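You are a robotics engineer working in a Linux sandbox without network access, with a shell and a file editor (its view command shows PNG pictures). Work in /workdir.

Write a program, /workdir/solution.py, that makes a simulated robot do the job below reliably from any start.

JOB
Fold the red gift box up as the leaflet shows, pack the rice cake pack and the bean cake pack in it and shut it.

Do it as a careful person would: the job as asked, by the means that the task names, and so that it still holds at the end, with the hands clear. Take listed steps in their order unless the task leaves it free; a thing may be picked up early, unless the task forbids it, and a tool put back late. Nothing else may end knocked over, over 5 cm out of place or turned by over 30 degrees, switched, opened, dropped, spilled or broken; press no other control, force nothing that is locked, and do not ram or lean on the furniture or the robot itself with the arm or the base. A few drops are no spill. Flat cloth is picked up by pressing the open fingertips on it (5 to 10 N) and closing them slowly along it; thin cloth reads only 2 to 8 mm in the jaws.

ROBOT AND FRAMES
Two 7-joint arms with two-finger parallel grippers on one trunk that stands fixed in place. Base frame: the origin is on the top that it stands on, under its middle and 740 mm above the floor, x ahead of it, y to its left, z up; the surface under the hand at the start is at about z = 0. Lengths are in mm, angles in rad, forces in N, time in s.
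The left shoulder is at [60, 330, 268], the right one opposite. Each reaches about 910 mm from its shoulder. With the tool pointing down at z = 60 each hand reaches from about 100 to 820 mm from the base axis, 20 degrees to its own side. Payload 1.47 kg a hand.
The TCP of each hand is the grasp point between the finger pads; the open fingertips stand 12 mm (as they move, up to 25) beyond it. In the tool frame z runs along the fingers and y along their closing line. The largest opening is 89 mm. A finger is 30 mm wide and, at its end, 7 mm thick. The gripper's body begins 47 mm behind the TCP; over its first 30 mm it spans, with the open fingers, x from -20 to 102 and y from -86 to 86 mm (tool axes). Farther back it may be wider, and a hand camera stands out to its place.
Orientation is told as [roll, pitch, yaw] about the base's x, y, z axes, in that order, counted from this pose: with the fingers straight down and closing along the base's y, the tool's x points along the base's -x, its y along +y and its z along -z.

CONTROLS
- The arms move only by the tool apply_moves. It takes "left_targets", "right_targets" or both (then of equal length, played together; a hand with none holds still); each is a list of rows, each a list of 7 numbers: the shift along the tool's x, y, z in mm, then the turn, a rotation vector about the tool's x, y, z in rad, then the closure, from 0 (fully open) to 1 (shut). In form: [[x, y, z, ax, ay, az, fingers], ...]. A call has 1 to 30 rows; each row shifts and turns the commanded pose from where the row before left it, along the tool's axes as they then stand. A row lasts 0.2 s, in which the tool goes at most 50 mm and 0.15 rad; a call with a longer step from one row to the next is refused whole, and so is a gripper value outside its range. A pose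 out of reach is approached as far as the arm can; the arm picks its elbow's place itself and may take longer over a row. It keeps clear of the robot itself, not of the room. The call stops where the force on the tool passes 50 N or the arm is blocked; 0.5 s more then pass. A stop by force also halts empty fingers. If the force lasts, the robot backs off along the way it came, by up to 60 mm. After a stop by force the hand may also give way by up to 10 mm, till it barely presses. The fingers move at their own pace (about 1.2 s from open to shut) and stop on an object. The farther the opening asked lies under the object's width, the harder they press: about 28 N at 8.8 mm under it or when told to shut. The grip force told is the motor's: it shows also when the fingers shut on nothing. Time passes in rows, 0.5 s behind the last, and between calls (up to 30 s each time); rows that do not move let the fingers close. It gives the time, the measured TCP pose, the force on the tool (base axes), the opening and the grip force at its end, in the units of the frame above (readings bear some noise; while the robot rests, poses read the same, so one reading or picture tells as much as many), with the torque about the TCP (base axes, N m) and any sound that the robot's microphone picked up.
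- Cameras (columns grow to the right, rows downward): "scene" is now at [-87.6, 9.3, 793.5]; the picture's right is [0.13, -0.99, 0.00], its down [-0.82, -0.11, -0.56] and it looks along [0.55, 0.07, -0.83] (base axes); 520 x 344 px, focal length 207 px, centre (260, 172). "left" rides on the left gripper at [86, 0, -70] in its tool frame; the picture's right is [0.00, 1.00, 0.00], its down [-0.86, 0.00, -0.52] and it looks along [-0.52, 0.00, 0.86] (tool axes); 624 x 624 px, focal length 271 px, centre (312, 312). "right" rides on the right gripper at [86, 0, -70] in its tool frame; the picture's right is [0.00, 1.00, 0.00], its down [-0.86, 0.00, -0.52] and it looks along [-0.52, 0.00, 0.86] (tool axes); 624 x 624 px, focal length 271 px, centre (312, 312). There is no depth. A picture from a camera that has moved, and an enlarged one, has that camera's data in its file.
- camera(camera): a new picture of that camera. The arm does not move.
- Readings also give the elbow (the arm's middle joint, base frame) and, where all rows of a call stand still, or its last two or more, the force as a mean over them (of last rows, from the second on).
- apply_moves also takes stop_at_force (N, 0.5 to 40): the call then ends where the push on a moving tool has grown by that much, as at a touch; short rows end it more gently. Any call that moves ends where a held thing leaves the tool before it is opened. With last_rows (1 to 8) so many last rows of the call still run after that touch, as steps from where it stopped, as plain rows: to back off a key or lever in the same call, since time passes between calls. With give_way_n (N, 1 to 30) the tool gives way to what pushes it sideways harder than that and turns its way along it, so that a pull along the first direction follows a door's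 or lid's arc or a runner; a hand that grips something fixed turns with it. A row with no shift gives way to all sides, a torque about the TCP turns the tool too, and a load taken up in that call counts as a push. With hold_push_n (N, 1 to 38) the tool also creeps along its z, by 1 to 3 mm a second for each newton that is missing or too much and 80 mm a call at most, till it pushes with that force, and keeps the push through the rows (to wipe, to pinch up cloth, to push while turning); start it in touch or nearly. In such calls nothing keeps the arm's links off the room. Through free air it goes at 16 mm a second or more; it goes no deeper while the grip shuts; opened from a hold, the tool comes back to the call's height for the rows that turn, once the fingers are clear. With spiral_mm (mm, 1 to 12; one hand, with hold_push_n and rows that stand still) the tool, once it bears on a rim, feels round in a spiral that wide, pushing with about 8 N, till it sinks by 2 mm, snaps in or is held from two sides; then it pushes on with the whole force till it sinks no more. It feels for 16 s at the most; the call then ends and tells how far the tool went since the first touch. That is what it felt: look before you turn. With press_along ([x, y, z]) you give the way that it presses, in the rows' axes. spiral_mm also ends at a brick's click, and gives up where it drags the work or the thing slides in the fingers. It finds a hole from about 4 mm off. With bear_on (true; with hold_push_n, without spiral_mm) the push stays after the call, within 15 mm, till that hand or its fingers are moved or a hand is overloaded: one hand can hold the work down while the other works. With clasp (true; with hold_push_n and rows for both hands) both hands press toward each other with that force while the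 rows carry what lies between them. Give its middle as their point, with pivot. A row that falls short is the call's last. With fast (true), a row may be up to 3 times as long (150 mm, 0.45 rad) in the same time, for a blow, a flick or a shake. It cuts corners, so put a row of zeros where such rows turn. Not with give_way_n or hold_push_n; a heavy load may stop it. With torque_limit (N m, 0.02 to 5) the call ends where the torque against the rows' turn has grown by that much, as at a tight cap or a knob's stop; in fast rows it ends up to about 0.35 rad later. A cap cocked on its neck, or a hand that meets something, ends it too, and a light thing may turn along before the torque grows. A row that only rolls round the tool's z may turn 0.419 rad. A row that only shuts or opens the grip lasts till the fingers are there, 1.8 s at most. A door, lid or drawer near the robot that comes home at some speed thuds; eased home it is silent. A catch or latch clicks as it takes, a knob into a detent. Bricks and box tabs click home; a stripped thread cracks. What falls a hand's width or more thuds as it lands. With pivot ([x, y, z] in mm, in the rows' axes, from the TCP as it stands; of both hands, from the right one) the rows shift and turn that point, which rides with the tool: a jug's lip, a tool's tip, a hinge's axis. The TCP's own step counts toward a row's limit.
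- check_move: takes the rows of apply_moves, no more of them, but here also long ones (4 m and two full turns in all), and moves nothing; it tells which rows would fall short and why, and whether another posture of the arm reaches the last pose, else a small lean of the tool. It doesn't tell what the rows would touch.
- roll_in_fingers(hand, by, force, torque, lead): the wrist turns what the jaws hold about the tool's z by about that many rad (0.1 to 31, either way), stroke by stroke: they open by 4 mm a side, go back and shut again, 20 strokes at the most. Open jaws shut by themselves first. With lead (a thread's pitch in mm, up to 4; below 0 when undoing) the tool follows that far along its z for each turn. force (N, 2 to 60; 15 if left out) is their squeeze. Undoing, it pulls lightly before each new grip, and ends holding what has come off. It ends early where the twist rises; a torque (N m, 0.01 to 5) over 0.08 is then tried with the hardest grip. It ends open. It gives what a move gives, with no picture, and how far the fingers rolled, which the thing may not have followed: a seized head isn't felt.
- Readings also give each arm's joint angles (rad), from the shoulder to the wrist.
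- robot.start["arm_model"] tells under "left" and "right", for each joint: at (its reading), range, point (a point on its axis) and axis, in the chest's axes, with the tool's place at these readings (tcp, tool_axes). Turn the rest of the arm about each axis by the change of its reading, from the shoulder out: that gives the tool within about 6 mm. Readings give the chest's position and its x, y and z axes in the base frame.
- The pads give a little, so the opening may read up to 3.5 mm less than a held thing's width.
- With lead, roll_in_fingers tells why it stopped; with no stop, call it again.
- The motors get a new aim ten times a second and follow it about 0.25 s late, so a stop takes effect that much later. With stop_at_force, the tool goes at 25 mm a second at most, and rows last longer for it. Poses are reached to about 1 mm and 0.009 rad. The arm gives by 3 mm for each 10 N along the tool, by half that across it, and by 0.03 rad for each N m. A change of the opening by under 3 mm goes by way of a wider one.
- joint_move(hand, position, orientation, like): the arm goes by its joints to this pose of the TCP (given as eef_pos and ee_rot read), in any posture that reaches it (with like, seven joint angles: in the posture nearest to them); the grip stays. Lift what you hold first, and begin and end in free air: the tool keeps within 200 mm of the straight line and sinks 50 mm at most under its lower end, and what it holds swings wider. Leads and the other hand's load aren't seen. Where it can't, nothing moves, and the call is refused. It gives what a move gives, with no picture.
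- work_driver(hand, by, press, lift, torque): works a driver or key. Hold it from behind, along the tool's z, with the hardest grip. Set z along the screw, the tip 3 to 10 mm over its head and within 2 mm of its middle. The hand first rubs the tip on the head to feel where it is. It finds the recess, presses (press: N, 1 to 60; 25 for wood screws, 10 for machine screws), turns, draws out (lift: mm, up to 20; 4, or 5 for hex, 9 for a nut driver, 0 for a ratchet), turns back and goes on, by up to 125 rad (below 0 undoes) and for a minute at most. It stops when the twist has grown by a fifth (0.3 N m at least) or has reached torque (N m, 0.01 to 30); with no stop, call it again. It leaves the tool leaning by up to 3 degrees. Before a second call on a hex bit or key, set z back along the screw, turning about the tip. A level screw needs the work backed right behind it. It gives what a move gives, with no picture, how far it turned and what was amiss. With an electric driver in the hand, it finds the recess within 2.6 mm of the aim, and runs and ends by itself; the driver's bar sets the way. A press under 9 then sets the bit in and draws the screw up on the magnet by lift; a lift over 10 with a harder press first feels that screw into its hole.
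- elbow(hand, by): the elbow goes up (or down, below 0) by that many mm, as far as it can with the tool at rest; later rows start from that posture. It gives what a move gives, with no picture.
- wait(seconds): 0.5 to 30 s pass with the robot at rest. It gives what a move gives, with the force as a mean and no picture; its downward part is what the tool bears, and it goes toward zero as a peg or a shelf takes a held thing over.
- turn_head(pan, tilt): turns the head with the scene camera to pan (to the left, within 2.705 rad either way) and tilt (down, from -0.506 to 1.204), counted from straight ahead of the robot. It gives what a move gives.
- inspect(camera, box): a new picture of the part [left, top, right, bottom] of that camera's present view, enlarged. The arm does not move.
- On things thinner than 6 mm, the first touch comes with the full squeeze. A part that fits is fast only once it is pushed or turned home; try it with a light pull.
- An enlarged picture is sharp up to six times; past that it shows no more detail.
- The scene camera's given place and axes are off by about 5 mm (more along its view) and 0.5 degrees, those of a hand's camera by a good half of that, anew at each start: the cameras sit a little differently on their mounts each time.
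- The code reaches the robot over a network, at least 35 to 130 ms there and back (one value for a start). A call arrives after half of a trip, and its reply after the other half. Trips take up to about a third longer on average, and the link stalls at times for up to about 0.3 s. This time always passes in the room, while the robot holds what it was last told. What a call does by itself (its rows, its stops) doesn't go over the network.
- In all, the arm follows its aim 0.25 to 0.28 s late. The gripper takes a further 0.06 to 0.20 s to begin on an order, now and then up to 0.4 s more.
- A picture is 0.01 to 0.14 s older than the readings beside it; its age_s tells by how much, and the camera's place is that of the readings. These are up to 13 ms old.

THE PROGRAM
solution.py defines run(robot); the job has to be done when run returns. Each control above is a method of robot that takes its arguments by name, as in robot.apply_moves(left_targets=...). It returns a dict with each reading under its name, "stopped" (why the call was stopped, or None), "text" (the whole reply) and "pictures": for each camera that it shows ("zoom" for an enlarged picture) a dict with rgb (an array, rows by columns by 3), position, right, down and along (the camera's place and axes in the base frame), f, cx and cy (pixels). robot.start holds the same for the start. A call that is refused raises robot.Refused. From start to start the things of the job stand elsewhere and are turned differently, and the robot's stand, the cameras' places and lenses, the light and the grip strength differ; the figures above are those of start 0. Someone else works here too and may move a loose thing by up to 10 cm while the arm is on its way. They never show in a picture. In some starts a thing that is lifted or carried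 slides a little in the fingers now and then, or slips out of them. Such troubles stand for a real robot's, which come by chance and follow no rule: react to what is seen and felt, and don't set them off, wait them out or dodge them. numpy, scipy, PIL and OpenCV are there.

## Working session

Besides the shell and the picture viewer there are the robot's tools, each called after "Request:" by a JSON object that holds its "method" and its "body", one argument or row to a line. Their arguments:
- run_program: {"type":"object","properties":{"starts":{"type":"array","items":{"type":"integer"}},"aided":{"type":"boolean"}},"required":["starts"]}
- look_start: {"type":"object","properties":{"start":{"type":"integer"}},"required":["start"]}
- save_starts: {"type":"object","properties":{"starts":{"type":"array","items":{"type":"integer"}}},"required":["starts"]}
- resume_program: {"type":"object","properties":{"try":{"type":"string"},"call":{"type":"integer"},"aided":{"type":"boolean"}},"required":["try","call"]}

Start 0 reads:
time: 0.0
left_eef_pos: [368.1, 281.0, 342.5]
left_ee_rot: [0.0, 0.0, 0.002]
left_contact_force: [-0.1, 0.7, 0.1]
left_wrist_torque: [0.03, 0.01, -0.01]
left_opening: 88.8
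left_grasp_force: 0.0
left_joint angles: [1.403, -0.937, -0.735, 2.18, -0.578, 1.723, -2.327]
left_elbow: [59.7, 545.3, 471.9]
right_eef_pos: [462.3, 19.4, 260.0]
right_ee_rot: [0.0, 0.0, 0.0]
right_contact_force: [-0.5, 0.5, -0.2]
right_wrist_torque: [0.03, 0.01, 0.04]
right_opening: 89.0
right_grasp_force: 0.1
right_joint angles: [0.565, 0.195, 0.166, 1.71, -0.035, 1.237, -2.403]
right_elbow: [146.9, -267.2, 547.7]
chest position: [0.1, -0.1, 268.1]
chest axes: [[1.0, 0.0004, 0.0], [-0.0004, 1.0, 0.0], [0.0, 0.0, 1.0]]
head pan, tilt: [0.127, 0.977]
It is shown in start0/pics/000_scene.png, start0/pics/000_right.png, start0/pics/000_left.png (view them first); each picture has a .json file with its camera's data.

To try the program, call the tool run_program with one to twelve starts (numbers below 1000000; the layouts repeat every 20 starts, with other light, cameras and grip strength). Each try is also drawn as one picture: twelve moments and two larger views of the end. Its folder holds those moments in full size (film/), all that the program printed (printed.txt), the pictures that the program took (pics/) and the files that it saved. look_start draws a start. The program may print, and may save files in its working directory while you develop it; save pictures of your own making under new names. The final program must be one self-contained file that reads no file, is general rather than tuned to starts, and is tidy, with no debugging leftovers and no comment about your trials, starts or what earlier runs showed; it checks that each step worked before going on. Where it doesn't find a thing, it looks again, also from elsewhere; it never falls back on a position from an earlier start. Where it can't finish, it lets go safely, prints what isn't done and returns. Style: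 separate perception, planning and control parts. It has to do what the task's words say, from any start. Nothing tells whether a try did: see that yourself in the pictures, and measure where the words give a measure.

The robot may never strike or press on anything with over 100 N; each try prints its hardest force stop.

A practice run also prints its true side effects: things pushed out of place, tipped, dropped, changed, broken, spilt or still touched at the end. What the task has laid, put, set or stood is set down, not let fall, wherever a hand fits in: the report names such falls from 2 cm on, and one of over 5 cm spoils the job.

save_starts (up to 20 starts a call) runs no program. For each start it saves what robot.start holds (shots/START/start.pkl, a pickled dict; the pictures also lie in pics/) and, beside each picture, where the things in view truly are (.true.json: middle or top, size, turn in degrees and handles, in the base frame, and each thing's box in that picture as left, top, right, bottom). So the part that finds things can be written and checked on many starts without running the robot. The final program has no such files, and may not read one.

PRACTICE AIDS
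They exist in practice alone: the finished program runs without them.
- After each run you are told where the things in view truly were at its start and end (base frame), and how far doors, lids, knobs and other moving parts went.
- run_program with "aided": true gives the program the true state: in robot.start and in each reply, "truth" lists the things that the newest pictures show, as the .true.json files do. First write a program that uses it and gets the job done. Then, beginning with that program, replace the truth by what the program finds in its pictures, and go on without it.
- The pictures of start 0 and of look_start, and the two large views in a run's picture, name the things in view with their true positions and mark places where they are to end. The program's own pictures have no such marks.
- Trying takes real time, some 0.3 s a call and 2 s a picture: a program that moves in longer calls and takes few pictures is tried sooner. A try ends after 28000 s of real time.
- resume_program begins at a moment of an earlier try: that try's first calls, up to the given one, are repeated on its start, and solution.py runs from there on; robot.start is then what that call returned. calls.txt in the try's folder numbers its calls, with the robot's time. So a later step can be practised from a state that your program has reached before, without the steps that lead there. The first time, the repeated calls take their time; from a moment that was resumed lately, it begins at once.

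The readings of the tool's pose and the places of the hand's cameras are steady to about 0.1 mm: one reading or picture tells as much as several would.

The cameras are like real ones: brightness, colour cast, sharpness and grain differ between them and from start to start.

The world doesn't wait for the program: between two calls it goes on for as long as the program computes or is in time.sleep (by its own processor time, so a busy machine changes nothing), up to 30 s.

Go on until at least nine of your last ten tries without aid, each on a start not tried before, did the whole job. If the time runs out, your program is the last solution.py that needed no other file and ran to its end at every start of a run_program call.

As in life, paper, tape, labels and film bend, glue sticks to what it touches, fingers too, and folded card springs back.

```bash
cd /workdir; ls -laR . | head -50; cat start0/pics/*.json; nproc; free -g; python3 -c "import cv2, scipy, numpy; print(cv2.__version__, scipy.__version__, numpy.__version__)"
```

```text
.:
total 16
drwxr-xr-x  4 agent agent 4096 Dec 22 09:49 .
drwxr-xr-x 22 root  root  4096 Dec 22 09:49 ..
drwxr-xr-x  2 agent agent 4096 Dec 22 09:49 pics
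drwxr-xr-x  3 agent agent 4096 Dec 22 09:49 start0

./pics:
total 8
drwxr-xr-x 2 agent agent 4096 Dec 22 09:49 .
drwxr-xr-x 4 agent agent 4096 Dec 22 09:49 ..

./start0:
total 12
drwxr-xr-x 3 agent agent 4096 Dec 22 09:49 .
drwxr-xr-x 4 agent agent 4096 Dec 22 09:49 ..
drwxr-xr-x 2 agent agent 4096 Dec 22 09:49 pics

./start0/pics:
total 1220
drwxr-xr-x 2 agent agent   4096 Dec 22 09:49 .
drwxr-xr-x 3 agent agent   4096 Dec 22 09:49 ..
-rw-r--r-- 1 agent agent    193 Jan  1  1970 000_left.json
-rw-r--r-- 1 agent agent 479674 Jan  1  1970 000_left.png
-rw-r--r-- 1 agent agent    192 Jan  1  1970 000_right.json
-rw-r--r-- 1 agent agent 468496 Jan  1  1970 000_right.png
-rw-r--r-- 1 agent agent    193 Jan  1  1970 000_scene.json
-rw-r--r-- 1 agent agent 274114 Jan  1  1970 000_scene.png
{"position": [281.5, 280.3, 412.4], "right": [-0.0008, 1.0, -0.0017], "down": [0.8554, 0.0016, 0.5179], "along": [0.5179, -0.001, -0.8554], "f": 271.2, "cx": 312.0, "cy": 312.0, "age_s": 0.024}{"position": [376.1, 20.3, 329.3], "right": [0.0002, 1.0, -0.0007], "down": [0.8557, 0.0002, 0.5174], "along": [0.5174, -0.0007, -0.8557], "f": 271.2, "cx": 312.0, "cy": 312.0, "age_s": 0.036}{"position": [-87.6, 9.3, 793.5], "right": [0.1274, -0.9919, 0.0], "down": [-0.8221, -0.1056, -0.5595], "along": [0.5549, 0.0713, -0.8288], "f": 207.3, "cx": 260.0, "cy": 172.0, "age_s": 0.039}2
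               total        used        free      shared  buff/cache   available
Mem:               3           0           3           0           0           3
Swap:              0           0           0
4.12.0 1.16.1 2.3.5
```

View /workdir/start0/pics/000_scene.png

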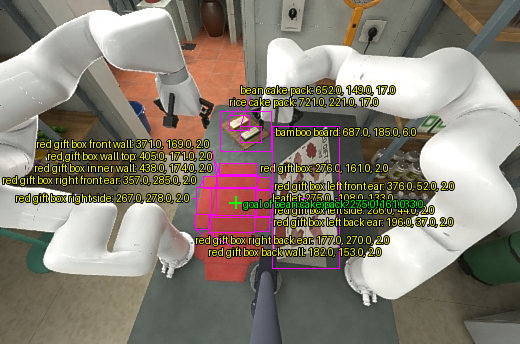

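View /workdir/start0/pics/000_right.png

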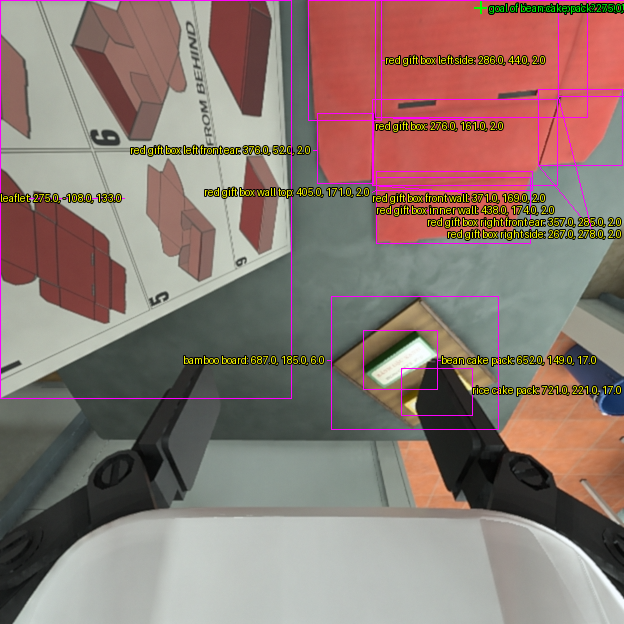

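View /workdir/start0/pics/000_left.png

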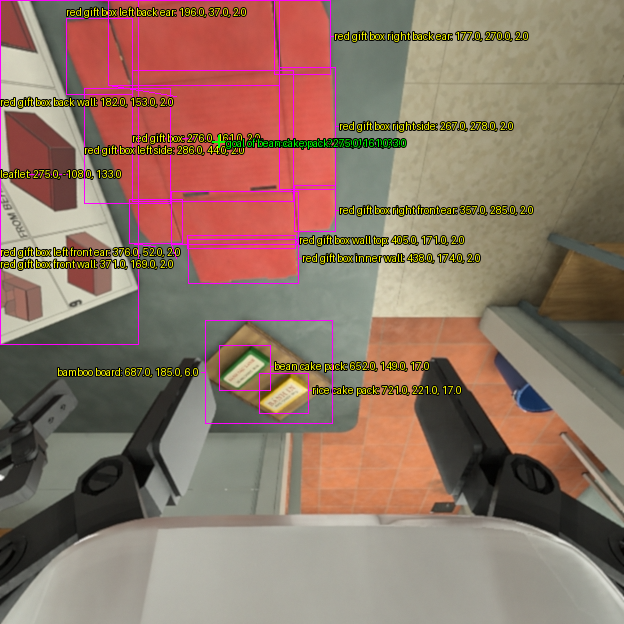

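Request:
{"method": "save_starts", "body": {
  "starts": [0,1,2,3,4,5,6,7,8,9,10,11,12,13,14,15,16,17,18,19]
}}

```text
shots/0: start.pkl, pics/000_scene.true.json, pics/000_right.true.json, pics/000_left.true.json
shots/1: start.pkl, pics/000_scene.true.json, pics/000_right.true.json, pics/000_left.true.json
shots/2: start.pkl, pics/000_scene.true.json, pics/000_right.true.json, pics/000_left.true.json
shots/3: start.pkl, pics/000_scene.true.json, pics/000_right.true.json, pics/000_left.true.json
shots/4: start.pkl, pics/000_scene.true.json, pics/000_right.true.json, pics/000_left.true.json
shots/5: start.pkl, pics/000_scene.true.json, pics/000_right.true.json, pics/000_left.true.json
shots/6: start.pkl, pics/000_scene.true.json, pics/000_right.true.json, pics/000_left.true.json
shots/7: start.pkl, pics/000_scene.true.json, pics/000_right.true.json, pics/000_left.true.json
shots/8: start.pkl, pics/000_scene.true.json, pics/000_right.true.json, pics/000_left.true.json
shots/9: start.pkl, pics/000_scene.true.json, pics/000_right.true.json, pics/000_left.true.json
shots/10: start.pkl, pics/000_scene.true.json, pics/000_right.true.json, pics/000_left.true.json
shots/11: start.pkl, pics/000_scene.true.json, pics/000_right.true.json, pics/000_left.true.json
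shots/12: start.pkl, pics/000_scene.true.json, pics/000_right.true.json, pics/000_left.true.json
start 13: the simulator could not run this start; take another
shots/14: start.pkl, pics/000_scene.true.json, pics/000_right.true.json, pics/000_left.true.json
shots/15: start.pkl, pics/000_scene.true.json, pics/000_right.true.json, pics/000_left.true.json
shots/16: start.pkl, pics/000_scene.true.json, pics/000_right.true.json, pics/000_left.true.json
shots/17: start.pkl, pics/000_scene.true.json, pics/000_right.true.json, pics/000_left.true.json
shots/18: start.pkl, pics/000_scene.true.json, pics/000_right.true.json, pics/000_left.true.json
shots/19: start.pkl, pics/000_scene.true.json, pics/000_right.true.json, pics/000_left.true.json
```

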